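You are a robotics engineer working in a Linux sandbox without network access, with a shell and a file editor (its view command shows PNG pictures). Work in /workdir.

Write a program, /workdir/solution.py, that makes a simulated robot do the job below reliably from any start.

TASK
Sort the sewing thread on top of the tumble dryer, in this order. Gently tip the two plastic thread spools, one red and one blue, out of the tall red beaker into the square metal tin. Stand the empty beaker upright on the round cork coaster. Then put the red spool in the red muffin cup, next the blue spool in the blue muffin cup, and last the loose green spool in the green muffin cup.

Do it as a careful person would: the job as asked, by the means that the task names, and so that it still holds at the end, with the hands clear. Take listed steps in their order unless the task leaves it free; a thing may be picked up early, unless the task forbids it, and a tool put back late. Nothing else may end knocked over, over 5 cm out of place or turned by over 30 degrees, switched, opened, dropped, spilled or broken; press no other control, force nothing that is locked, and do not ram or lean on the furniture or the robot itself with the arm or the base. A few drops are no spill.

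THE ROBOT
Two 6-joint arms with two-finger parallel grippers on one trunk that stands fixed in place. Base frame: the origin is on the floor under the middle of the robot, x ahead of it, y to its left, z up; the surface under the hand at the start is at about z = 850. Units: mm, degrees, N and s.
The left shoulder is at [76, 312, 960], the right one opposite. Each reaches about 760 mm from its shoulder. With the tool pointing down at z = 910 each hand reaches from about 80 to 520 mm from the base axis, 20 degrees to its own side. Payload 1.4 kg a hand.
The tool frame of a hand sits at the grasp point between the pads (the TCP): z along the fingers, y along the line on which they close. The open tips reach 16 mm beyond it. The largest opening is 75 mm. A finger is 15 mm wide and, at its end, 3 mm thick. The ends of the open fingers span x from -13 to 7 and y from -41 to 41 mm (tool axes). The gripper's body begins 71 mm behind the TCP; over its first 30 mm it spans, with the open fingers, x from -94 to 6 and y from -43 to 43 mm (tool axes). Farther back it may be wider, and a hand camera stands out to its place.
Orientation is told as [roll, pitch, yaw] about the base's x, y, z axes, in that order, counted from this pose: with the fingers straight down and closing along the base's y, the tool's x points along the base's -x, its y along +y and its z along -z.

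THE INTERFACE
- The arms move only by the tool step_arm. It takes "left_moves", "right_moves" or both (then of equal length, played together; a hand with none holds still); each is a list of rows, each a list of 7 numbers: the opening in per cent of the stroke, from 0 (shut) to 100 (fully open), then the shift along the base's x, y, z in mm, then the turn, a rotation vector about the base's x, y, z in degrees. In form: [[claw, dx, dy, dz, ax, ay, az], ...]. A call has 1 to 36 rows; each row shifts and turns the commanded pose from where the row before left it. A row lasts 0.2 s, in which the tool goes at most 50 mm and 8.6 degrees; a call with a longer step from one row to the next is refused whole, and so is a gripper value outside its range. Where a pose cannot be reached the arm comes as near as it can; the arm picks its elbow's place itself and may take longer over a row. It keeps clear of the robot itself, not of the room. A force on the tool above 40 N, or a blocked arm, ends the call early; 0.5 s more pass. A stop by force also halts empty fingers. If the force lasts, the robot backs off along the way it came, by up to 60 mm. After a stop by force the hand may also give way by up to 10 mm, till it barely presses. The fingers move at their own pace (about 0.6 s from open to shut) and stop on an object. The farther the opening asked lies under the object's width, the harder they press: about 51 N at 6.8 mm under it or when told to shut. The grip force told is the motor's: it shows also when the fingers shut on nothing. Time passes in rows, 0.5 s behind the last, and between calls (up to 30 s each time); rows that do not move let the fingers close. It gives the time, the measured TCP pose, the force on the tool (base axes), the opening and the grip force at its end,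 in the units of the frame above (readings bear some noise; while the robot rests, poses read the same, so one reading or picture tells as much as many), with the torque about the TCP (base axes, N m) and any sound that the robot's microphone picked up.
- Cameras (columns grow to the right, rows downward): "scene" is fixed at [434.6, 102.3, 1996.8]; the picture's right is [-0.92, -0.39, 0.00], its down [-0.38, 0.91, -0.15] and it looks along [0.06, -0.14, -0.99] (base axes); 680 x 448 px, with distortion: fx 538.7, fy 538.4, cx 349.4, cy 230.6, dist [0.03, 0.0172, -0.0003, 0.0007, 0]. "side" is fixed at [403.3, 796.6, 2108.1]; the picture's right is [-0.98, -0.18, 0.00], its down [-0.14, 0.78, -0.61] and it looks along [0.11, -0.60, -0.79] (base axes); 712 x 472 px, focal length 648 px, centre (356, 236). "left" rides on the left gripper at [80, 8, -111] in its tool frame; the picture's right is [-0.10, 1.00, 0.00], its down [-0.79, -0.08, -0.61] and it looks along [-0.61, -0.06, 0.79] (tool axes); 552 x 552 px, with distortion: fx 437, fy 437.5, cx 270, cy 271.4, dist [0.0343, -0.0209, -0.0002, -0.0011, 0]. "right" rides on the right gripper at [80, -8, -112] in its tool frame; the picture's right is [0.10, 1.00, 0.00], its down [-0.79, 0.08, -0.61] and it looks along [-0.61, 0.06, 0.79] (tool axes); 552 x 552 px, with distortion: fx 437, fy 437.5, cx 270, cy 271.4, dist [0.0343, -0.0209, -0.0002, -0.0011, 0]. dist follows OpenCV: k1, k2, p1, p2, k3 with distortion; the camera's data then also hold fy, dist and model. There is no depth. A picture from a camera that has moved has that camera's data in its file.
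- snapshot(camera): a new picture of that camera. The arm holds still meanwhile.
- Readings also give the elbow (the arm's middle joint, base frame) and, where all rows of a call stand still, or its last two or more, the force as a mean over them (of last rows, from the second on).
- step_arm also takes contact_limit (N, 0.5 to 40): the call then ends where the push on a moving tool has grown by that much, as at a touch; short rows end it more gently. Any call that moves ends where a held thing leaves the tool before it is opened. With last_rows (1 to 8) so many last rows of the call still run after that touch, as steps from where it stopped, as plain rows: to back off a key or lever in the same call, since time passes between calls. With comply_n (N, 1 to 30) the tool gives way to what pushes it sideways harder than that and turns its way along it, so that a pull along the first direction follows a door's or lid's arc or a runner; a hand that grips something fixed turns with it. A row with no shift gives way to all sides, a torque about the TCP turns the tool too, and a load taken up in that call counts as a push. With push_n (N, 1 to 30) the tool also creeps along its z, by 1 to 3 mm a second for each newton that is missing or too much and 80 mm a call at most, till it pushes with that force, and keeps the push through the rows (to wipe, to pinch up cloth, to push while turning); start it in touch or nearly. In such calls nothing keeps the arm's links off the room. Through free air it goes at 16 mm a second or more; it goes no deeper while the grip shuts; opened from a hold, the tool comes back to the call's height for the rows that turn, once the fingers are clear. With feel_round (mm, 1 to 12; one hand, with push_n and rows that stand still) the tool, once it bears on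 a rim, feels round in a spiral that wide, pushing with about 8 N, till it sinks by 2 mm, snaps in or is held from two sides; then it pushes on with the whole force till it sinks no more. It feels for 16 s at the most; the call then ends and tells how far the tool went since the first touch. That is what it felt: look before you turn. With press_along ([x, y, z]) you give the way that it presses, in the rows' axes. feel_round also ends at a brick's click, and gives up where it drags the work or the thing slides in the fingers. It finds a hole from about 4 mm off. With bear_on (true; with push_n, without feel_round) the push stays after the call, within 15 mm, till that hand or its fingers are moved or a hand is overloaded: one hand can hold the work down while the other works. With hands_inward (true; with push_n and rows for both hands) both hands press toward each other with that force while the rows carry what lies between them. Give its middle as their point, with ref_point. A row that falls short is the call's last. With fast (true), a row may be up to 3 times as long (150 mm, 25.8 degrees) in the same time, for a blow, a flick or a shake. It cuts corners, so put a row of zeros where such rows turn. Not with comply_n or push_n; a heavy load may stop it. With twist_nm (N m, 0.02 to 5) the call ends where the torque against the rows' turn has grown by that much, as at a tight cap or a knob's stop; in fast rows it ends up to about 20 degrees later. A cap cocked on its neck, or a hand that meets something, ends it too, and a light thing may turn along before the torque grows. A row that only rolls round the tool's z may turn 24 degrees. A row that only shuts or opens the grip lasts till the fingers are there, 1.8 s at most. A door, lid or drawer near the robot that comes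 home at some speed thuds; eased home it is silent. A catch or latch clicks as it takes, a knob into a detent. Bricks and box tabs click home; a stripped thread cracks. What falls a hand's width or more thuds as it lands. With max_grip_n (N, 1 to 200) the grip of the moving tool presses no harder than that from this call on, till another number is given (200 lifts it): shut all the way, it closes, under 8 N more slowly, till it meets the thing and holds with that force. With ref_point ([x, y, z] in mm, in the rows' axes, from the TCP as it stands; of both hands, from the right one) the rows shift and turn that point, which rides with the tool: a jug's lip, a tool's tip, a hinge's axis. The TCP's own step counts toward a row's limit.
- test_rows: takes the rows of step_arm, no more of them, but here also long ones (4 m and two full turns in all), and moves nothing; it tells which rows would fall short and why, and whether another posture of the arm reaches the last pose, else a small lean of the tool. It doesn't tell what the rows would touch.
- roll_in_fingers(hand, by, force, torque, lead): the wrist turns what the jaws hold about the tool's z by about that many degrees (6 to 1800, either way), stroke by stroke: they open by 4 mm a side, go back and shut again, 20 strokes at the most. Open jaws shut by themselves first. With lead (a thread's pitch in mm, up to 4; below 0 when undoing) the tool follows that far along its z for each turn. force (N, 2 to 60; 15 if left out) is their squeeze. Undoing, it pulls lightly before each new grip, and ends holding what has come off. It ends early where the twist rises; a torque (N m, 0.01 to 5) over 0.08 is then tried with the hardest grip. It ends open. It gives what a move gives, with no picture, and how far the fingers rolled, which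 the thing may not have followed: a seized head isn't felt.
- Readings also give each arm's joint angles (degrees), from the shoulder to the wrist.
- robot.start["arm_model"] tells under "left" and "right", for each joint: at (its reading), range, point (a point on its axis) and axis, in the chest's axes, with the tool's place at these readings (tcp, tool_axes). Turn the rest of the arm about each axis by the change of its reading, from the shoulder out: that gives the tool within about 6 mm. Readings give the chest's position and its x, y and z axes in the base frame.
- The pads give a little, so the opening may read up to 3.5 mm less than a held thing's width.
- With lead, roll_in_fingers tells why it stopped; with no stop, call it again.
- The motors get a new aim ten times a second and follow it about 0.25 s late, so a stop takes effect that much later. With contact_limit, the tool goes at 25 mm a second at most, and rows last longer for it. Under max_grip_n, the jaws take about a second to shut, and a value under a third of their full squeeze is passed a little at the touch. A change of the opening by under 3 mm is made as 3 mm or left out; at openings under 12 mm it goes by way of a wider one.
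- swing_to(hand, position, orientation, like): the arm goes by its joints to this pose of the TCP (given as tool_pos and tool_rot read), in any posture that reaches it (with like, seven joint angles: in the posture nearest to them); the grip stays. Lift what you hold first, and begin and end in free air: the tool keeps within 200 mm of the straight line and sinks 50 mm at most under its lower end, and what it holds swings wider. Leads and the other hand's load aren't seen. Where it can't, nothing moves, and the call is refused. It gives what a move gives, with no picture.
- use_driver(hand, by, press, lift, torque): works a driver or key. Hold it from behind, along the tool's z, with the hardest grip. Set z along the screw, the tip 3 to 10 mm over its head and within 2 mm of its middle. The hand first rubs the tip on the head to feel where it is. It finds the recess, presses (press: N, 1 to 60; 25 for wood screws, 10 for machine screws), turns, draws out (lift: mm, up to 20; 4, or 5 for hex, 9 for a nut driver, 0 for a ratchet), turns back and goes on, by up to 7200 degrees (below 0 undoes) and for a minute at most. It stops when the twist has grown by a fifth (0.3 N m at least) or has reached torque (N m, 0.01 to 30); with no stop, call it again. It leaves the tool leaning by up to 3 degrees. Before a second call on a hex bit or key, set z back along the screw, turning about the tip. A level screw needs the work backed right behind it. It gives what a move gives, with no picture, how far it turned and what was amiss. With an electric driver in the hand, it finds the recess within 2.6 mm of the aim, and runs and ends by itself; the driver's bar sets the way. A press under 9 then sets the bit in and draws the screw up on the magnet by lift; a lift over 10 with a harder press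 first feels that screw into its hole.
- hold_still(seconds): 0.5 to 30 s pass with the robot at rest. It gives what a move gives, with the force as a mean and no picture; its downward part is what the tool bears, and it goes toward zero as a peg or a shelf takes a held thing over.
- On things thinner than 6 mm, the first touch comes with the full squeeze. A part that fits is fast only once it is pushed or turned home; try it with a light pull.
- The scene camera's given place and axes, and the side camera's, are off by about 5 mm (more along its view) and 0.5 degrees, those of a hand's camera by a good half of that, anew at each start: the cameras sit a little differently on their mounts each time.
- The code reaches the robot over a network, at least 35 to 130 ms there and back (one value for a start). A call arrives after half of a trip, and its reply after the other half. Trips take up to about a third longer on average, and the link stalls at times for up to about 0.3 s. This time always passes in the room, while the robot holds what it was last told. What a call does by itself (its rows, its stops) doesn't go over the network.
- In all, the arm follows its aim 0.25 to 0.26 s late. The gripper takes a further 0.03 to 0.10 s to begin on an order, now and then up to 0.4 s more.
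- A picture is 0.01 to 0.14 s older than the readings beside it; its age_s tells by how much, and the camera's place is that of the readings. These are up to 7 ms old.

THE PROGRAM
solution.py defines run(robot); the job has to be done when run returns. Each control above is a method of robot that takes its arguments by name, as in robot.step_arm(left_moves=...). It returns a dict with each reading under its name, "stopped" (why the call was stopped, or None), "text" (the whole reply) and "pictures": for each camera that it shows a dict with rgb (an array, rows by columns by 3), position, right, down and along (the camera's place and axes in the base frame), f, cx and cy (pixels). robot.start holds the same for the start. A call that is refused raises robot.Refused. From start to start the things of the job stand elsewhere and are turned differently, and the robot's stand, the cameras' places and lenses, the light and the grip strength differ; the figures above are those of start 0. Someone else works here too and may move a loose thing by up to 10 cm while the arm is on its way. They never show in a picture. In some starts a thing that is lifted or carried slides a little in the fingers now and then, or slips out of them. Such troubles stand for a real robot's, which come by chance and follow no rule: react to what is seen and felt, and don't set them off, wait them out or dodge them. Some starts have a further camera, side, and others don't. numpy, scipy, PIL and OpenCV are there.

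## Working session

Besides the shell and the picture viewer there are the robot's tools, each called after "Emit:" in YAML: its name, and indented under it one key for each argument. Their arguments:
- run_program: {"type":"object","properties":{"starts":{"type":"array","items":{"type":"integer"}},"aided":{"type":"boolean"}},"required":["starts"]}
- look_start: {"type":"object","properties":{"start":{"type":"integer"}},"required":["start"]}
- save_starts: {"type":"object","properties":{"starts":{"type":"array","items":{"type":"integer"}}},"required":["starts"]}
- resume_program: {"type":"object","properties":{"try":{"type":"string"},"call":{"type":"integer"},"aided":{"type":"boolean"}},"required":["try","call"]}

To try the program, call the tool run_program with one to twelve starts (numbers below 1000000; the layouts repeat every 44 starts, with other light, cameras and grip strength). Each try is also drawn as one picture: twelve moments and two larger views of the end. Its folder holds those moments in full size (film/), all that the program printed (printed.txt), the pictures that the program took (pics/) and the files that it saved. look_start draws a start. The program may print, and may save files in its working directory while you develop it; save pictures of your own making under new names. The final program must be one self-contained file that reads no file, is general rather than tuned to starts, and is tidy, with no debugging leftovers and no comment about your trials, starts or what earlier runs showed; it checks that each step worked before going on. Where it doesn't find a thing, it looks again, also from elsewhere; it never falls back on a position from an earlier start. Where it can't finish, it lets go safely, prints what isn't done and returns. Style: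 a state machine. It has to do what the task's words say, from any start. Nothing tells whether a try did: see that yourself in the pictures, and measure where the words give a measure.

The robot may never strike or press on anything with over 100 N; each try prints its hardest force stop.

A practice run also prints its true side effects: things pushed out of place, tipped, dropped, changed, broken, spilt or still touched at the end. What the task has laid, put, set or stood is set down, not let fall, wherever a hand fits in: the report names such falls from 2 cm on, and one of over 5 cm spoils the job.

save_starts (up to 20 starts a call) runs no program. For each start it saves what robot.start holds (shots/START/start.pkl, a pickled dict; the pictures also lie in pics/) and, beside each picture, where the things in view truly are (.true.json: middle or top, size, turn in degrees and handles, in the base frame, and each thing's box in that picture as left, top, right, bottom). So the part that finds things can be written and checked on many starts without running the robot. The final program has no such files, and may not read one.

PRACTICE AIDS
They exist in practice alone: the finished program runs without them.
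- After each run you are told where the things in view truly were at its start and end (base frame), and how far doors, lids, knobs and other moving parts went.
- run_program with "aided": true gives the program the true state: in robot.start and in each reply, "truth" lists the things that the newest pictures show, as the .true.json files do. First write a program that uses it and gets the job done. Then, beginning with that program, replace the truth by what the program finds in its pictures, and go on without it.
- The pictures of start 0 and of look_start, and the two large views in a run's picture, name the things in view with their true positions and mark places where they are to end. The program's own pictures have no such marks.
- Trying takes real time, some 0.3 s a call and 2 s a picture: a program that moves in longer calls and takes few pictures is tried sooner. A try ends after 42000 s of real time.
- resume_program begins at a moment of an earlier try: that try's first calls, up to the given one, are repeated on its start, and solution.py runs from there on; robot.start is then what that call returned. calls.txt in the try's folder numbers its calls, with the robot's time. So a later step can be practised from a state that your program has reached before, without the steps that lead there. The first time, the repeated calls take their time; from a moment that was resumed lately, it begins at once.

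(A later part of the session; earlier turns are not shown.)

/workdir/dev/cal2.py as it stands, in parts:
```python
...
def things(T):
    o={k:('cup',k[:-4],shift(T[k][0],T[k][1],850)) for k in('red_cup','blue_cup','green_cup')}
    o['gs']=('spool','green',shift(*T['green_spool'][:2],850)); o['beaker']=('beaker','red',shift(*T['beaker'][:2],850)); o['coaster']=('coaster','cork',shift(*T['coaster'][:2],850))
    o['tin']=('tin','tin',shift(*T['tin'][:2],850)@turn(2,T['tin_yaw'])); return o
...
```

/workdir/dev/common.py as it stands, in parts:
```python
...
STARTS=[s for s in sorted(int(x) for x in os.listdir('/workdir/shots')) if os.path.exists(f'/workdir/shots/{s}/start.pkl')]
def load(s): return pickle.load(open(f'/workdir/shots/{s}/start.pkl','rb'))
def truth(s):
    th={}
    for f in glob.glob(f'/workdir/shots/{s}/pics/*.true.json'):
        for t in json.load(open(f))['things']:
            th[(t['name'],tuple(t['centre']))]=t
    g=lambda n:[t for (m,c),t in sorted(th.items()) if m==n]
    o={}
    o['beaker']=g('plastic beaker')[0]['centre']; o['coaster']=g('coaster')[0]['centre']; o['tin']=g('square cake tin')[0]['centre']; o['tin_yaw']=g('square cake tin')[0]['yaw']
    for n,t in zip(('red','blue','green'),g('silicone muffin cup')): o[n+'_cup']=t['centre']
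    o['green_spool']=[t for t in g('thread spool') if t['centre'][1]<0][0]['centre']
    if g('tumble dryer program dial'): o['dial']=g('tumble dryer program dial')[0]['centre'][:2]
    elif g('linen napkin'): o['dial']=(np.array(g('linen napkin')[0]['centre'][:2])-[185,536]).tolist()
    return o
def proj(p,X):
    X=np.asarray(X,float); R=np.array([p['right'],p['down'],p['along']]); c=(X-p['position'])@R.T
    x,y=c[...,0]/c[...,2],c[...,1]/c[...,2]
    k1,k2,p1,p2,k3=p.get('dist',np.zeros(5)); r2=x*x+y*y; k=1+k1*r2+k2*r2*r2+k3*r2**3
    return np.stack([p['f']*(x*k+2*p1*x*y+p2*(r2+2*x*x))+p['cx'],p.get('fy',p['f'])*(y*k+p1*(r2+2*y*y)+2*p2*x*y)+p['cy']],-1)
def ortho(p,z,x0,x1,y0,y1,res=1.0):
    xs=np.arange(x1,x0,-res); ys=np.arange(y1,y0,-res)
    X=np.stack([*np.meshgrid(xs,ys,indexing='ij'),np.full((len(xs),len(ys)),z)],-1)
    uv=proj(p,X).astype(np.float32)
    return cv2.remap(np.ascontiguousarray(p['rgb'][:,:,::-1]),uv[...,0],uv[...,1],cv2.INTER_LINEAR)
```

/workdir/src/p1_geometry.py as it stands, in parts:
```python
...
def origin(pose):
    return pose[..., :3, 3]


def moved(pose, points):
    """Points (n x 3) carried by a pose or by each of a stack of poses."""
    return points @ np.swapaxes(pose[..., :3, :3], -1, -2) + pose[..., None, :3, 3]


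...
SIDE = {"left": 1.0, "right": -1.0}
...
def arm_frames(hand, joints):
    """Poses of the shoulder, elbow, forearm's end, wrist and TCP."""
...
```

View /workdir/start0/pics/000_scene.png

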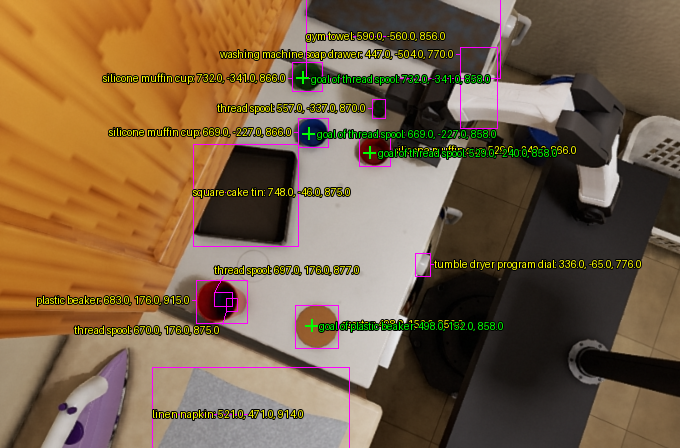

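```bash
cd /workdir; cat dev/cal4.py; cat dev/ex2.py; ls runs/005_start1 runs/005_start1/pics | head -70; cat shots/0/pics/*scene*.true.json | head -c 5000
```

```text
from cal2 import *
D,data=pickle.load(open('cal3.pkl','rb'))
def torques(h,q):
    # gravity moment about each joint, arbitrary unit (kg*m)
    def U(q):
        sh,el,fo,wr,tc=arm_frames(h,q)
        return 1.2*(origin(sh)[2]+origin(el)[2])/2+.9*(origin(el)[2]+origin(fo)[2])/2+.45*origin(wr)[2]+.9*moved(tc,np.array([[-44,0,-110.]]))[0,2]
    return np.array([(U(q+np.eye(6)[i]*.01)-U(q))/np.radians(.01) for i in range(6)])/1000
for d in data:
    x,meas,med,cov,C0=d['r']; h=d['h']; d['Tr']=campose(d['p'])@inverse(MOUNT[h]); d['Ct']=C0@nudge(x)
    d['q']=np.delete(d['last'][4][h+'_joint angles'],2); d['tau']=torques(h,d['q']); d['trail']=d['q']-d['last'][3]
    d['W']=np.linalg.cholesky(np.linalg.inv(cov*1+np.diag([.5,.5,.5,.1,.1,.1])**2)).T
def tw(T): return np.r_[T[:3,3],Rotation.from_matrix(T[:3,:3]).as_rotvec(degrees=True)]
for name,use in(('off',[0]),('off+base',[0,1]),('off+tool',[0,4]),('off+base+tool',[0,1,4]),('off+base+flex',[0,1,2]),('off+base+trail',[0,1,3]),('all',[0,1,2,3,4,5])):
  print('==',name)
  for s in(1,20,6):
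    for h in SIDE:
        G=[d for d in data if d['s']==s and d['h']==h and d['r'][2]<.6 and len(d['r'][1])>=3]
        def err(z,d):
            z=z.reshape(6,6)*np.isin(np.arange(6),use)[:,None]
            dq=z[0]+z[2]*d['tau']+z[3]*np.tanh(d['trail']/.15)+z[5]*np.tanh(d['tau']/.03)
            T=shift(z[1,:3])@tool_pose(h,d['q']+dq)@nudge(z[4])@inverse(tool_pose(h,d['q']))@d['Tr']
            return T
        def res(z): return np.concatenate([d['W']@tw(inverse(d['Ct'])@err(z,d)@MOUNT[h]@nudge(d['dm'])) for d in G]+[z/np.repeat([3,10,3,1,3,1],6)])
        z=least_squares(res,np.zeros(36),loss='soft_l1',max_nfev=8).x
        E=np.array([step_between(err(z,d),d['Ct']@inverse(MOUNT[h]@nudge(d['dm']))) for d in G])
        print(s,h[0],len(G),'rms',np.sqrt((E**2).mean(0)).round(2),' '.join(str(z.reshape(6,6)[i].round(1)) for i in use))
import pickle,time
LOG=[]
LO=np.array([-140,-80,5,-85,8,-112]);HI=np.array([140,110,170,85,172,112])
def run(robot):
    st={'r':robot.start}
    rng=np.random.default_rng(int(abs(robot.start['pictures']['scene']['position'][0])*10))
    cmd={h:(np.array(robot.start[h+'_tool_pos'],float),rot_of(robot.start[h+'_tool_rot'])) for h in SIDE}
    def path(h,q1):
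        q0=ik(h,*cmd[h]); n=int(np.abs(q1-q0).max()/4)+1
        while True:
            P=[fk(h,q0+(q1-q0)*t) for t in np.linspace(0,1,n+1)]
            if all(np.linalg.norm(a[0]-b[0])<40 and Rotation.from_matrix(b[1]@a[1].T).magnitude()<0.13 for a,b in zip(P,P[1:])): return P
            n+=2
    def low(p,R): return min((p+R@v)[2] for v in([0,41,16],[0,-41,16],[100,0,-118],[7,70,-70],[7,-70,-70],[-100,70,-70],[-100,-70,-70]))
    def go(h,q1,tag=''):
        P=path(h,q1)
        rows=[[100,*(b[0]-a[0]).tolist(),*Rotation.from_matrix(b[1]@a[1].T).as_rotvec(degrees=True).tolist()] for a,b in zip(P,P[1:])]
        for i in range(0,len(rows),36): r=robot.step_arm(**{h+'_moves':rows[i:i+36]})
        p,R=cmd[h]=P[-1]; st['r']=r
        e=np.array(r[h+'_tool_pos'])-p; er=Rotation.from_matrix(rot_of(r[h+'_tool_rot'])@R.T).as_rotvec(degrees=True)
        print(tag,h,p.round(),'err',e.round(1),er.round(1),'dq',(np.delete(r[h+'_joint angles'],2)-q1).round(1),r['stopped'],[v for k,v in r.items() if 'reach' in k])
        LOG.append(('move',h,tag,q1,{k:v for k,v in r.items() if k!='pictures'}))
    def snap(c,tag):
        r=robot.snapshot(camera=c); LOG.append(('snap',c,tag,r['pictures'][c]))
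    for h in SIDE:
        p,R=cmd[h]; go(h,ik(h,[p[0],p[1],1000] if p[2]<1000 else p,R),'up')
    home={h:ik(h,[250,330*SIDE[h],1080],aim(0,60)) for h in SIDE}
    for h in SIDE: go(h,home[h],'home')
    snap('scene','home'); snap('side','home')
    T=robot.start['truth']; T=T['things'] if isinstance(T,dict) else T
    C={'right':[t['centre'] for t in T if 'muffin' in t['name']],'left':[t['centre'] for t in T if t['name'] in('coaster','plastic beaker','square cake tin')]}
    for h,N in(('right',26),('left',14)):
        k=0
        while k<N:
            c=np.mean([C[h][i] for i in rng.integers(0,len(C[h]),3)],0); az=np.degrees(np.arctan2(c[1]-300*SIDE[h],c[0]-60))
            R=aim(az+rng.normal(0,20),rng.uniform(25,85),rng.normal(0,35)); p=c-R@[-rng.uniform(0,80),0,rng.uniform(60,220)]
            q=ik(h,p,R)
            if q is None or (q<LO).any() or (q>HI).any() or q[2]<22: continue
            if min(low(*x) for x in path(h,q))<(925 if h=='right' else 1000): continue
            go(h,q,'view'); snap(h,'view'); k+=1
            if k%5==0:
                q=q+np.array([2,-2,-1.5,-2,3,4])*(1 if k%10 else np.array([-1,1,-1,1,-1,-1]))
                if (q>LO).all() and (q<HI).all(): go(h,q,'nudge'); snap(h,'nudge')
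        go(h,home[h],'home')
    pickle.dump(LOG,open('log.pkl','wb'))
runs/005_start1:
calls.txt
film
film.png
log.pkl
pics
printed.txt
solution.py

runs/005_start1/pics:
000_left.json
000_left.png
000_right.json
000_right.png
000_scene.json
000_scene.png
000_side.json
000_side.png
006_scene.json
006_scene.png
007_side.json
007_side.png
009_right.json
009_right.png
012_right.json
012_right.png
014_right.json
014_right.png
017_right.json
017_right.png
019_right.json
019_right.png
021_right.json
021_right.png
024_right.json
024_right.png
026_right.json
026_right.png
029_right.json
029_right.png
031_right.json
031_right.png
034_right.json
034_right.png
036_right.json
036_right.png
039_right.json
039_right.png
041_right.json
041_right.png
044_right.json
044_right.png
046_right.json
046_right.png
049_right.json
049_right.png
051_right.json
051_right.png
053_right.json
053_right.png
056_right.json
056_right.png
058_right.json
058_right.png
060_right.json
060_right.png
063_right.json
063_right.png
065_right.json
065_right.png
{"time_s": 0.0, "things": [{"name": "plastic beaker", "centre": [683.0, 176.0, 915.0], "size": [80.0, 76.0, 130.0], "yaw": 0.0, "tilt": 0, "foot_top_z": [850.0, 980.0], "box": [196, 280, 247, 323]}, {"name": "square cake tin", "centre": [748.0, -46.0, 875.0], "size": [200.0, 200.0, 50.0], "yaw": -164.0, "tilt": 0, "foot_top_z": [850.0, 900.0], "box": [193, 144, 298, 246]}, {"name": "coaster", "centre": [498.0, 152.0, 852.0], "size": [90.0, 90.0, 5.0], "yaw": 145.0, "tilt": 0, "foot_top_z": [850.0, 855.0], "box": [295, 305, 338, 348]}, {"name": "thread spool", "centre": [670.0, 176.0, 875.0], "size": [28.0, 28.0, 40.0], "yaw": 8.0, "tilt": 0, "foot_top_z": [855.0, 895.0], "box": [226, 298, 237, 311]}, {"name": "silicone muffin cup", "centre": [529.0, -240.0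, 866.0], "size": [66.0, 63.0, 31.0], "yaw": 0.0, "tilt": 0, "foot_top_z": [850.0, 881.0], "box": [359, 136, 390, 166]}, {"name": "thread spool", "centre": [697.0, 176.0, 877.0], "size": [28.0, 28.0, 40.0], "yaw": 7.0, "tilt": 4, "foot_top_z": [856.0, 898.0], "box": [214, 292, 232, 306]}, {"name": "silicone muffin cup", "centre": [669.0, -227.0, 866.0], "size": [66.0, 63.0, 31.0], "yaw": 155.0, "tilt": 0, "foot_top_z": [850.0, 881.0], "box": [298, 118, 328, 147]}, {"name": "thread spool", "centre": [557.0, -337.0, 870.0], "size": [28.0, 28.0, 40.0], "yaw": 27.0, "tilt": 0, "foot_top_z": [850.0, 890.0], "box": [372, 99, 385, 118]}, {"name": "silicone muffin cup", "centre": [732.0, -341.0, 866.0], "size": [66.0, 63.0, 31.0], "yaw": 17.0, "tilt": 0, "foot_top_z": [850.0, 881.0], "box": [292, 62, 322, 91]}, {"name": "tumble dryer start button", "centre": [344.0, -325.0, 760.0], "handles": [[342.0, -325.0, 760.0]], "moves": "slides", "axis": [1.0, 0.0, 0.0], "now": -0.0, "shut_open": [0.0, 2.0]}, {"name": "tumble dryer power button", "centre": [344.0, -220.0, 760.0], "handles": [[342.0, -220.0, 760.0]], "moves": "slides", "axis": [1.0, 0.0, 0.0], "now": -0.0, "shut_open": [0.0, 2.0]}, {"name": "washing machine soap drawer", "centre": [447.0, -504.0, 770.0], "handles": [[342.0, -500.0, 751.0]], "moves": "slides", "axis": [-1.0, 0.0, 0.0], "now": 0.0, "shut_open": [0.0, 200.0], "box": [460, 47, 497, 128]}, {"name": "tumble dryer program dial", "centre": [336.0, -65.0, 776.0], "handles": [[334.0, -65.0, 776.0]], "moves": "turns", "axis": [1.0, 0.0, 0.0], "pivot": [346.0, -65.0, 776.0], "now": -0.0, "shut_open": [0.0, 315.0], "box": [415, 253, 430, 276]}, {"name": "linen napkin", "centre": [521.0, 471.0, 914.0], "corners": [[672.0, 637.0, 917.0], [349.0, 617.0, 915.0], [363.0, 294.0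, 916.0], [686.0, 315.0, 915.0]], "top_z": 917.0, "own_corners": [[363.0, 294.0, 916.0], [686.0, 315.0, 915.0], [672.0, 637.0, 917.0], [349.0, 617.0, 915.0]], "lies_open": 1.0, "box": [152, 367, 349, 462]}, {"name": "gym towel", "centre": [590.0, -560.0, 856.0], "corners": [[799.0, -487.0, 853.0], [378.0, -483.0, 853.0], [381.0, -634.0, 853.0], [802.0, -637.0, 853.0]], "top_z": 862.0, "own_corners": [[802.0, -637.0, 853.0], [802.0, -630.0, 859.0], [381.0, -630.0, 859.0], [381.0, -634.0, 853.0]], "lies_open": 0.52, "box": [306, -1, 500, 78]}, {"name": "laundry cabinet right drawer", "centre": [504.0, 497.0, 778.0], "handles": [[289.0, 497.0, 796.0]], "moves": "slides", "axis": [-1.0, 0.0, 0.0], "now": 0.0, "shut_open": [0.0, 370.0]}]}
```

```bash
cd /workdir/dev; cat > tr.py <<'EOF'
from common import *
exec(open('../src/p1_geometry.py').read())
np.set_printoptions(suppress=True,precision=2,linewidth=200)
def torques(h,q):
    def U(q):
        sh,el,fo,wr,tc=arm_frames(h,q)
        return 1.2*(origin(sh)[2]+origin(el)[2])/2+.9*(origin(el)[2]+origin(fo)[2])/2+.45*origin(wr)[2]+.9*moved(tc,np.array([[-44,0,-110.]]))[0,2]
    return np.array([(U(q+np.eye(6)[i]*.01)-U(q))/np.radians(.01) for i in range(6)])/1000
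for s in (1,20,6):
    L=pickle.load(open(f'../runs/005_start{s}/log.pkl','rb'))
    for h in SIDE:
        M=[e for e in L if e[0]=='move' and e[1]==h]
        Q=np.array([np.delete(e[4][h+'_joint angles'],2) for e in M]); C=np.array([e[3] for e in M])
        D=(C[1:]-Q[:-1]); E=(Q-C)[1:]; T=np.array([torques(h,q) for q in Q[1:]])
        out=[]
        for j in range(6):
            m=np.abs(D[:,j])>1.5
            A=np.c_[np.ones(m.sum()),-np.sign(D[m,j]),T[m,j]]
            c=np.linalg.lstsq(A[:,:2],E[m,j],rcond=None)[0]; r=E[m,j]-A[:,:2]@c
            c3=np.linalg.lstsq(A,E[m,j],rcond=1e-6)[0]; r3=E[m,j]-A@c3
            out.append('%5.2f %4.2f (%.2f|%.2f)'%(c[0],c[1],r.std(),r3.std()))
        print(s,h[0],' | '.join(out))
        if s==1 and h=='right':
            for d,e in zip(D,E): print(d.round(1),e.round(2))
EOF
python3 tr.py
cat > lay.py <<'EOF'
from common import *
ims=[]
for s in STARTS:
    T=truth(s); im=np.full((250,300,3),255,np.uint8); k=.33
    P=lambda x,y:(int(150-y*k),int(250-(x-200)*k))
    dx,dy=T['dial']; cv2.rectangle(im,P(dx+14,dy+300),P(dx+588,dy-300),(180,180,180),1); cv2.line(im,P(dx-20,dy+315),P(dx+600,dy+315),(0,100,200),1)
    for h in(300,-300): cv2.circle(im,P(60,h),int(660*k),(200,200,255),1)
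    a=np.radians(T['tin_yaw']); c=np.array([P(T['tin'][0]+141*np.cos(a+np.pi/4+i*np.pi/2),T['tin'][1]+141*np.sin(a+np.pi/4+i*np.pi/2)) for i in range(4)]); cv2.polylines(im,[c],True,(0,0,0),1)
    for n,r,col in(('beaker',40,(128,0,255)),('coaster',45,(0,140,200)),('red_cup',33,(0,0,255)),('blue_cup',33,(255,0,0)),('green_cup',33,(0,160,0)),('green_spool',14,(0,200,0))): cv2.circle(im,P(*T[n][:2]),int(r*k),col,-1)
    cv2.putText(im,str(s),(3,15),0,.5,(0,0,0)); ims.append(im)
    
while len(ims)%7: ims.append(ims[0]*0)
cv2.imwrite('z.png',np.vstack([np.hstack(ims[i:i+7]) for i in range(0,len(ims),7)]))
print('coaster to counter',sorted(round(truth(s)['dial'][1]+315-truth(s)['coaster'][1]) for s in STARTS))
print('max to counter',sorted(round(truth(s)['dial'][1]+315-max(truth(s)['coaster'][1],truth(s)['beaker'][1])) for s in STARTS))
print('tin dist',sorted(round(np.hypot(truth(s)['tin'][0]-60,truth(s)['tin'][1]+300)) for s in STARTS))
EOF
python3 lay.py
```

```text
1 l  0.10 0.20 (0.08|0.08) | -0.03 0.51 (0.19|0.19) |  0.19 0.37 (0.29|0.29) | -0.14 0.32 (0.25|0.25) |  0.08 0.35 (0.16|0.16) |  0.07 0.30 (0.15|0.15)
1 r  0.01 0.22 (0.12|0.12) | -0.02 0.57 (0.24|0.20) | -0.16 0.48 (0.22|0.22) |  0.12 0.39 (0.23|0.23) | -0.00 0.26 (0.17|0.16) |  0.07 0.34 (0.15|0.15)
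[-11.7 -55.3  34.9  -9.9  -5.4  -9.9] [-0.11  0.08 -0.27  0.37  0.02  0.16]
[ 32.1  30.6  -0.5 -31.4  -3.5 -38.7] [-0.52 -0.68  0.29  0.22  0.15  0.03]
[  8.3  16.4 -10.9  -0.   22.   60. ] [-0.24 -0.33  0.09  0.25 -0.5  -0.34]
[ -8.7 -36.9  40.8 -21.4 -18.   24.9] [ 0.25  0.48 -0.43  0.34  0.41 -0.28]
[-12.4  30.  -33.8   9.9  -1.7 -39.7] [ 0.21 -0.51  0.33 -0.07  0.19  0.45]
[ -3.7 -10.3   4.5  12.2 -12.5  18.1] [ 0.43  0.84 -0.69 -0.27  0.63 -0.07]
[ 1.6 -2.8 -0.8 -1.7  2.4  4.1] [-0.07  0.64  0.41  0.33 -0.27 -0.17]
[  8.9  57.8 -75.2  40.   12.3 -18.3] [-0.13 -0.65  0.33 -0.5  -0.19  0.68]
[  3.9 -31.9  48.4 -17.2   0.3  -7.9] [-0.24  1.01 -1.09  0.78  0.1   0.47]
[-17.  -22.8  44.8 -54.5 -13.1   7.4] [ 0.3   0.69 -0.62  0.66  0.55 -0.41]
[  4.2  -3.   -8.7  19.3  -7.7 -49.9] [-0.26  0.56  0.36 -0.54  0.24  0.63]
[ 20.8  40.7 -64.2  39.9  45.1  78.4] [-0.15 -0.58  0.06 -0.07 -0.13 -0.31]
[-1.8 -1.4  1.4 -1.9 -2.9 -3.7] [ 0.25  1.02 -0.34  0.23  0.37  0.49]
[ 11.7 -62.2  78.7 -36.8   0.4  25.1] [-0.42  0.46 -0.63  0.51 -0.11 -0.46]
[-15.1  60.9 -74.2  45.5 -19.9 -52.4] [ 0.21 -0.63  0.62 -0.39  0.04  0.34]
[  3.9 -30.5  52.1 -46.7  15.9  56. ] [-0.17  0.74 -0.68  0.82 -0.33 -0.35]
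[ -7.2  -9.9  10.   -5.3 -13.6 -45.6] [ 0.34  0.65 -0.65  0.57  0.18  0.25]
[ -4.   -5.1  -3.1  19.1 -11.3 -48.5] [ 0.33  0.44  0.41 -0.57  0.26  0.56]
[ 1.7 -2.4 -1.9 -1.4  2.7  3.4] [-0.27  0.74  0.11  0.63 -0.04 -0.14]
[ -4.4  35.4 -30.3  -4.3   8.7 -30.6] [ 0.14 -0.61  0.34  0.44 -0.44  0.41]
[ 19.2 -19.   12.2  13.7   7.3  43.8] [-0.18  1.03 -0.81  0.05 -0.35 -0.19]
[ 1.2 12.2 -8.4 -3.2 12.5 52.2] [-0.15 -0.59  0.41  0.23 -0.35 -0.21]
[ -9.6  -1.1 -12.3  10.7 -10.9   5.5] [ 0.05  0.67 -0.22  0.34  0.02 -0.47]
[  2.4 -38.7  50.5 -29.   -2.5  23.5] [-0.21  0.49 -0.55  0.71  0.19 -0.47]
[-1.8 -2.5  2.1 -2.7 -3.2 -3.5] [ 0.29  0.49 -0.55  0.71  0.49  0.33]
[ -5.3  50.  -51.6  18.3  -1.  -54.9] [ 0.24 -0.6   0.36 -0.26 -0.01  0.46]
[ 20.6 -45.4  55.9 -18.1  17.9 -30.8] [-0.18  0.47 -0.6   0.66 -0.18  0.38]
[ -8.9  27.2 -23.1   0.6  -1.2  70.2] [ 0.29 -0.37  0.23  0.09  0.28 -0.25]
[-12.   27.8 -45.9  22.4  -8.3 -25. ] [ 0.17 -1.06  0.97 -0.47  0.26  0.46]
[ 20.1 -82.1  83.8 -21.3   6.8  84.4] [-0.12  0.48 -0.74  0.8  -0.03 -0.22]
[ 2.1 -2.5 -0.8 -2.8  3.   4.2] [-0.12  0.08  0.46  0.6  -0.43 -0.02]
[ -38.6   45.8  -30.8   -6.2  -44.  -167.5] [ 0.21 -0.44  0.37  0.21  0.14  0.35]
[-12.3 -29.3  -6.1  47.3  16.8  53.6] [ 0.29  0.08  0.43 -0.43 -0.18 -0.24]
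20 l  0.08 0.22 (0.13|0.13) | -0.22 0.70 (0.30|0.29) |  0.51 0.58 (0.48|0.42) | -0.32 0.45 (0.29|0.27) |  0.07 0.35 (0.13|0.12) | -0.00 0.37 (0.19|0.19)
20 r -0.08 0.17 (0.17|0.17) | -0.19 0.72 (0.28|0.27) |  0.29 0.67 (0.41|0.41) | -0.04 0.52 (0.27|0.21) | -0.01 0.35 (0.19|0.19) | -0.05 0.28 (0.17|0.17)
6 l  0.05 0.24 (0.18|0.18) | -0.10 0.51 (0.21|0.21) |  0.35 0.30 (0.37|0.36) | -0.17 0.32 (0.34|0.34) | -0.06 0.30 (0.19|0.19) | -0.04 0.35 (0.15|0.15)
6 r  0.06 0.23 (0.16|0.16) | -0.13 0.61 (0.25|0.24) |  0.25 0.51 (0.30|0.29) | -0.04 0.36 (0.26|0.24) |  0.02 0.39 (0.21|0.19) |  0.08 0.32 (0.17|0.17)
coaster to counter [53, 59, 60, 63, 70, 71, 72, 74, 75, 75, 76, 77, 77, 77, 78, 78, 84, 91, 91, 94, 96, 97, 98, 98, 100, 103, 104, 105, 111, 112, 116, 120, 121, 123, 128, 130, 137, 139, 139, 141, 141, 150, 163]
max to counter [53, 54, 57, 59, 60, 60, 61, 62, 63, 65, 65, 66, 66, 67, 68, 69, 69, 71, 71, 72, 72, 72, 73, 74, 74, 75, 75, 76, 78, 83, 84, 85, 86, 86, 88, 91, 95, 96, 97, 100, 119, 128, 138]
tin dist [506, 508, 512, 527, 528, 556, 559, 562, 570, 575, 582, 583, 585, 589, 589, 589, 595, 599, 600, 600, 601, 603, 607, 609, 609, 610, 621, 634, 637, 638, 649, 649, 650, 714, 716, 724, 733, 741, 744, 749, 758, 776, 811]
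```

View /workdir/dev/z.png

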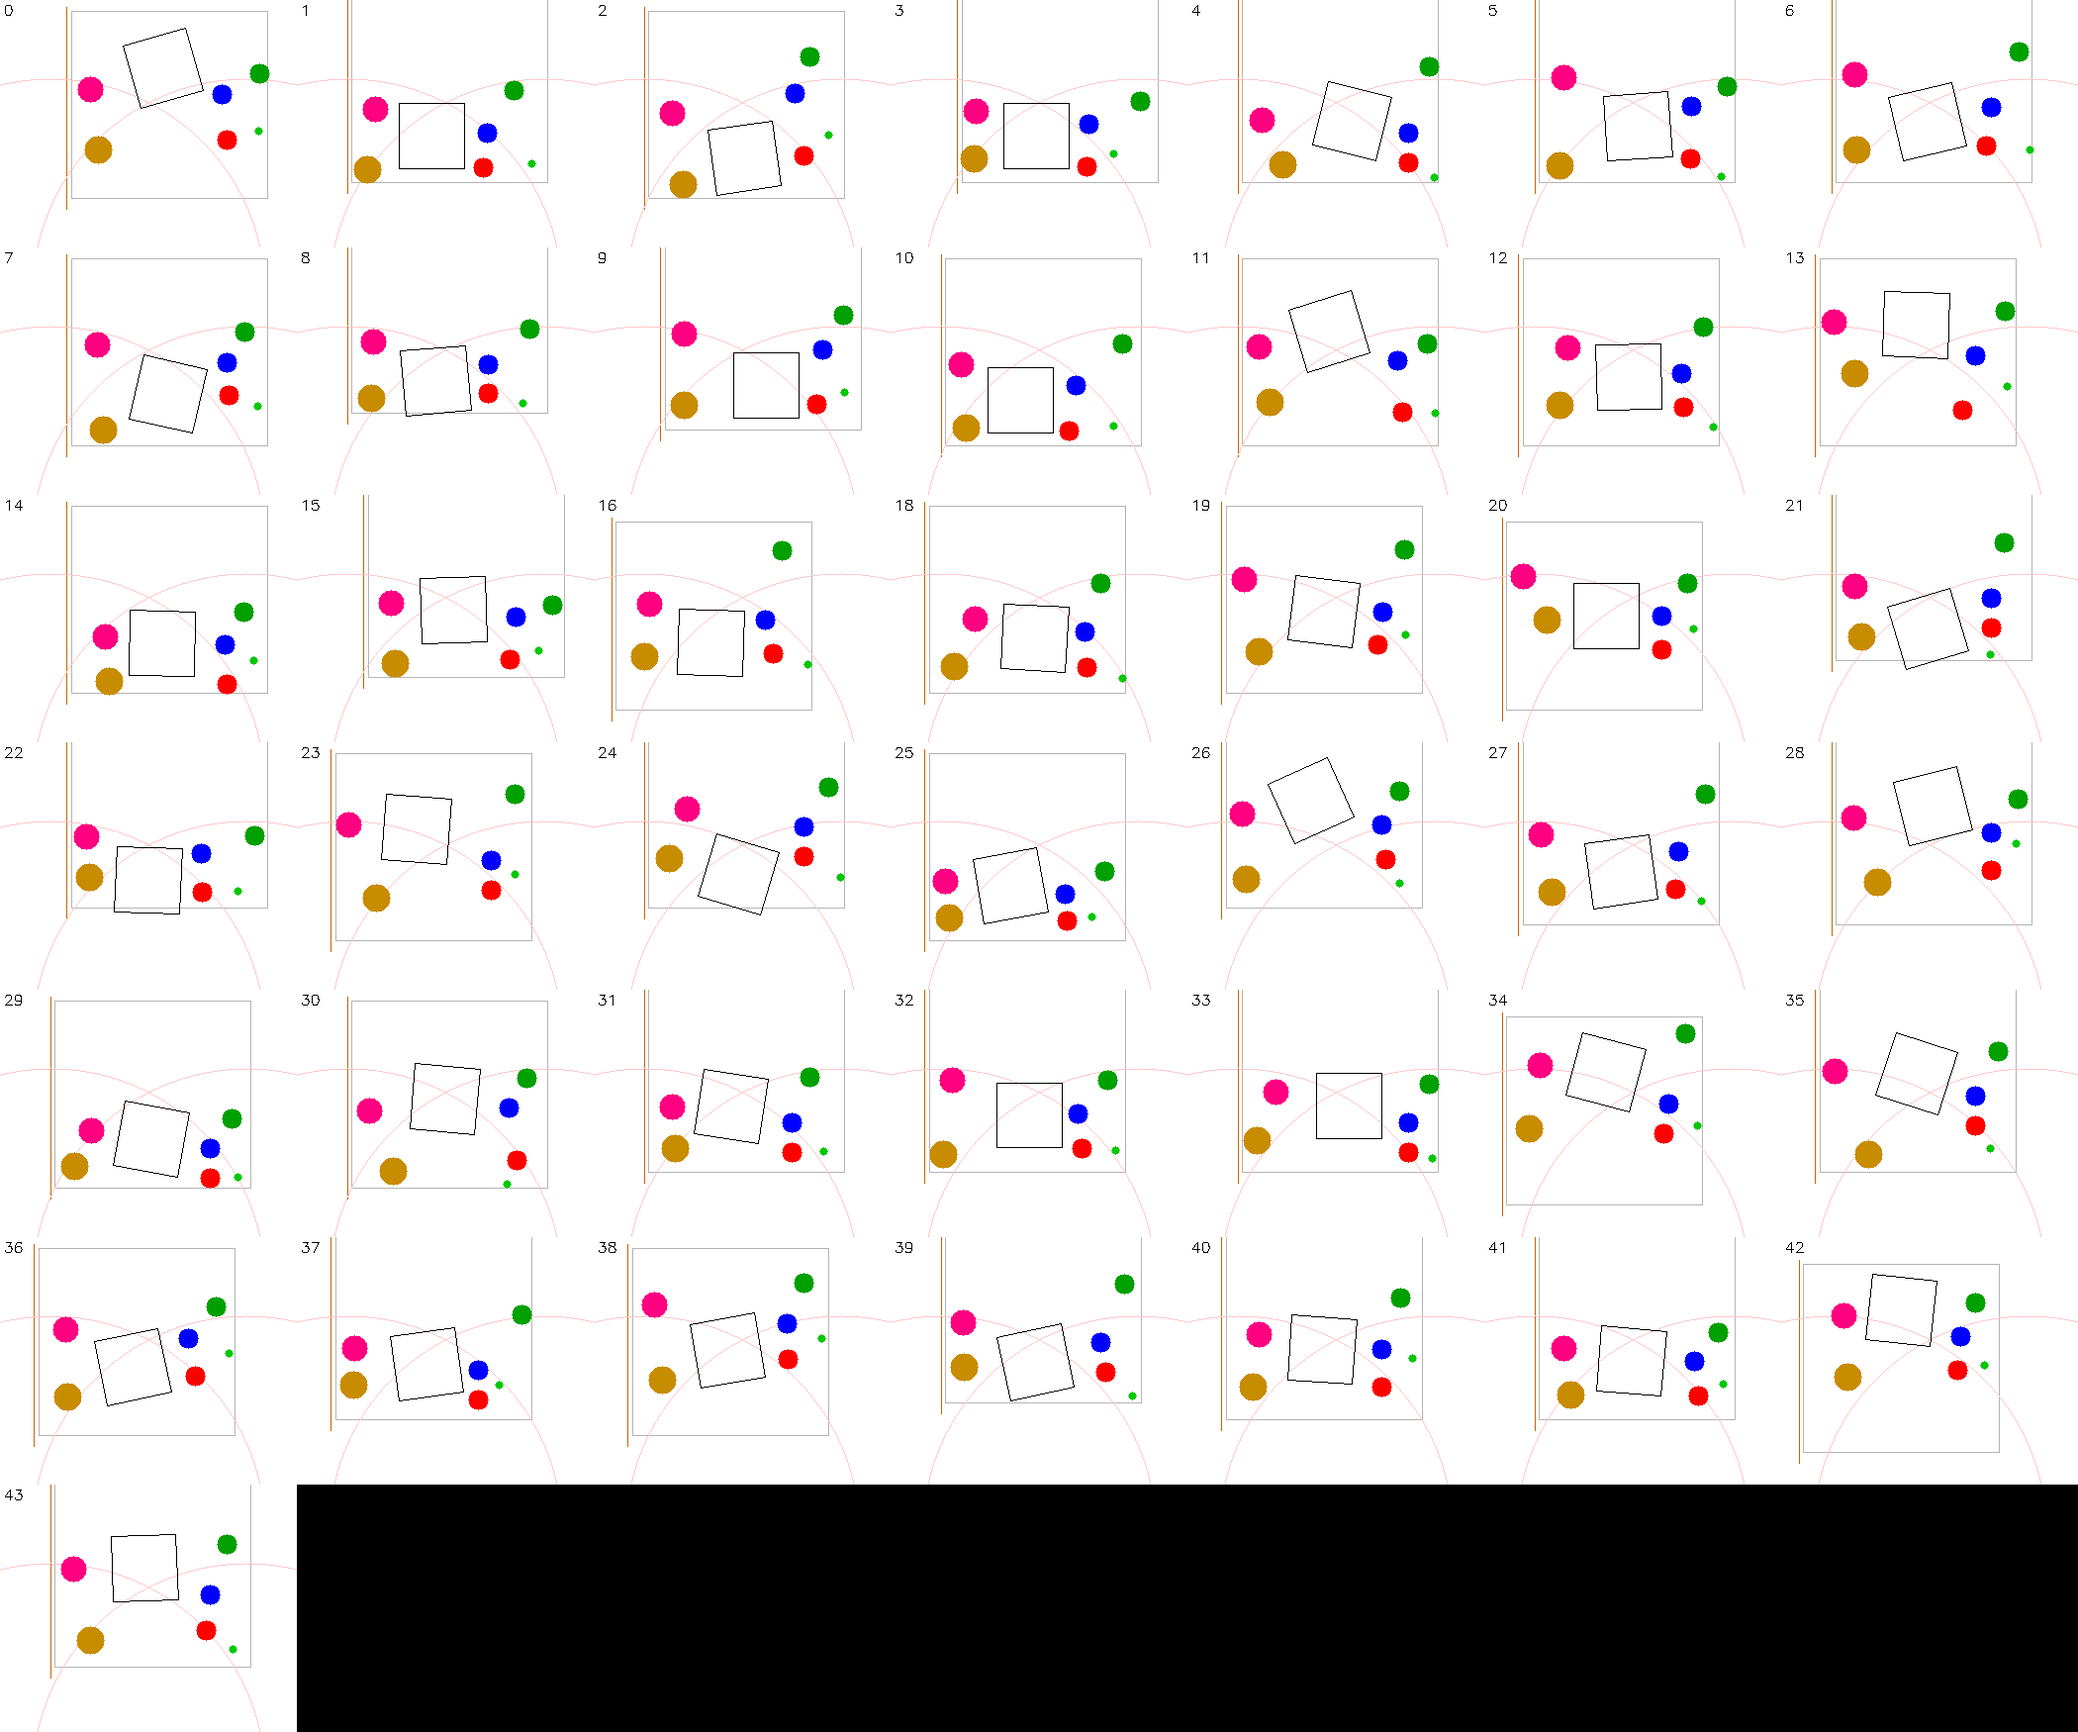

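```bash
cd /workdir/dev; cat > t.py <<'EOF'
from common import *
import collections
S=collections.Counter()
for s in STARTS:
    for f in glob.glob(f'/workdir/shots/{s}/pics/*scene.true.json'):
        for t in json.load(open(f))['things']:
            S[(t['name'],tuple(t.get('size',())),tuple(t.get('foot_top_z',()))[:1] if 'spool' not in t['name'] else ())]+=1
for k,v in S.most_common(30): print(v,k)
st=load(3); print({k:v for k,v in st.items() if k not in('pictures','arm_model','text')}); print({k:v for k,v in st['pictures']['left'].items() if k!='rgb'})
print([ (s,[ (t['centre'],t['tilt']) for t in json.load(open(glob.glob(f'/workdir/shots/{s}/pics/*scene.true.json')[0]))['things'] if 'spool' in t['name'] and t['centre'][1]>0]) for s in (1,2,3,4)])
for s in STARTS:
    p=load(s)['pictures']['scene']; T=truth(s); a=np.radians(T['tin_yaw']); g=np.mgrid[-85:86:10,-85:86:10].reshape(2,-1).T; g=g@np.array([[np.cos(a),np.sin(a)],[-np.sin(a),np.cos(a)]])+T['tin'][:2]
    uv=proj(p,np.c_[g,np.full(len(g),880)]).round().astype(int); S_=cv2.GaussianBlur(p['rgb'].astype(np.float32).sum(2),(0,0),.8); v=S_[uv[:,1].clip(0,447),uv[:,0].clip(0,679)]
    print(s,np.percentile(v,[5,50,95]).round(),np.percentile(S_,85).round(),end=' | ')
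EOF
python3 t.py
```

```text
129 ('silicone muffin cup', (66.0, 63.0, 31.0), (850.0,))
124 ('thread spool', (28.0, 28.0, 40.0), ())
43 ('plastic beaker', (80.0, 76.0, 130.0), (850.0,))
43 ('square cake tin', (200.0, 200.0, 50.0), (850.0,))
43 ('coaster', (90.0, 90.0, 5.0), (850.0,))
43 ('washing machine soap drawer', (), ())
40 ('tumble dryer program dial', (), ())
38 ('tumble dryer start button', (), ())
38 ('linen napkin', (), ())
38 ('gym towel', (), ())
37 ('tumble dryer water tank', (), ())
28 ('tumble dryer power button', (), ())
18 ('laundry cabinet right drawer', (), ())
17 ('washing machine program dial', (), ())
5 ('laundry pod', (40.0, 35.0, 18.0), (845.0,))
2 ('laundry pod', (40.0, 35.0, 18.0), (841.0,))
{'stopped': None, 'time_s': 0.0, 'left_tool_pos': [305.5, 302.1, 884.4], 'left_tool_rot': [0.2, 0.0, 0.0], 'left_ft_force': [0.4, -0.1, 0.0], 'left_ft_torque': [0.04, 0.01, -0.01], 'left_finger_gap': 74.9, 'left_finger_force': 0.1, 'left_joint angles': [-0.3, 8.0, 0.0, 118.3, 53.7, 90.2, -0.2], 'left_elbow': [117.0, 300.1, 1221.0], 'right_tool_pos': [394.6, -299.3, 884.6], 'right_tool_rot': [0.4, 0.5, 0.2], 'right_ft_force': [0.1, 1.0, 0.0], 'right_ft_torque': [0.02, 0.01, 0.0], 'right_finger_gap': 74.9, 'right_finger_force': 0.1, 'right_joint angles': [0.0, 26.8, 0.0, 93.4, 60.3, 89.6, -0.3], 'right_elbow': [199.0, -299.9, 1195.9], 'chest position': [0.0, 0.1, 960.0], 'chest axes': [[1.0, 0.0, 0.0], [0.0, 1.0, 0.0], [0.0, 0.0, 1.0]]}
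{'position': array([225.3, 309. , 996.5]), 'right': array([0.0992, 0.9951, 0.0057]), 'down': array([ 0.7871, -0.0819,  0.6114]), 'along': array([ 0.6088, -0.0562, -0.7913]), 'f': 437.0, 'cx': 270.0, 'cy': 271.4, 'fy': 437.5, 'dist': array([ 0.0343, -0.0209, -0.0002, -0.0011,  0.    ]), 'model': 'radial', 'age_s': 0.123}
[(1, [([633.0, 207.0, 875.0], 0), ([609.0, 219.0, 877.0], 4)]), (2, [([603.0, 203.0, 875.0], 0), ([616.0, 226.0, 878.0], 3)]), (3, [([614.0, 204.0, 875.0], 0), ([623.0, 179.0, 878.0], 3)]), (4, [([586.0, 239.0, 875.0], 0), ([595.0, 213.0, 877.0], 4)])]
0 [ 51.  94. 373.] 500.0 | 1 [ 65. 252. 318.] 586.0 | 2 [ 48. 191. 273.] 614.0 | 3 [109. 193. 228.] 604.0 | 4 [ 42. 184. 207.] 654.0 | 5 [ 11. 159. 188.] 585.0 | 6 [ 52. 141. 163.] 554.0 | 7 [105. 214. 258.] 659.0 | 8 [ 14. 245. 278.] 690.0 | 9 [ 12. 151. 177.] 550.0 | 10 [ 85. 262. 348.] 574.0 | 11 [ 25. 126. 155.] 627.0 | 12 [ 35. 168. 191.] 607.0 | 13 [ 33. 110. 127.] 542.0 | 14 [ 55. 188. 241.] 544.0 | 15 [ 17. 167. 207.] 583.0 | 16 [ 18. 146. 171.] 547.0 | 18 [ 19. 174. 204.] 600.0 | 19 [ 55. 141. 173.] 579.0 | 20 [  7.  78. 103.] 431.0 | 21 [106. 160. 188.] 557.0 | 22 [ 70. 339. 433.] 591.0 | 23 [ 41. 146. 177.] 649.0 | 24 [ 94. 249. 323.] 535.0 | 25 [ 31. 171. 200.] 592.0 | 26 [ 10. 113. 136.] 556.0 | 27 [ 33. 166. 211.] 574.0 | 28 [ 30. 136. 156.] 616.0 | 29 [ 60. 149. 177.] 500.0 | 30 [ 21. 118. 151.] 519.0 | 31 [ 28. 116. 154.] 455.0 | 32 [ 59. 198. 228.] 564.0 | 33 [ 32. 203. 248.] 620.0 | 34 [  6. 118. 143.] 531.0 | 35 [ 14. 171. 201.] 616.0 | 36 [ 39. 149. 175.] 572.0 | 37 [ 21. 164. 187.] 620.0 | 38 [ 58. 157. 184.] 602.0 | 39 [ 13. 127. 160.] 540.0 | 40 [ 99. 210. 239.] 682.0 | 41 [ 39. 181. 222.] 566.0 | 42 [ 24. 130. 154.] 668.0 | 43 [ 71. 144. 170.] 568.0 | 
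```

```bash
cd /workdir/dev; cat > t.py <<'EOF'
from common import *
ims=[]
for s in (0,1,10,22,24,20,34,13,26,8,14,40):
    P=load(s)['pictures']; T=truth(s); x,y=T['tin'][:2]
    im=np.vstack([ortho(P[c],875,x-190,x+190,y-190,y+190,1.3) for c in('scene','side')]); cv2.putText(im,str(s),(3,20),0,.7,(0,0,255),2); ims.append(im)
cv2.imwrite('z.png',np.vstack([np.hstack(ims[:6]),np.hstack(ims[6:])]))
EOF
python3 t.py
```

```text
(no output)
```

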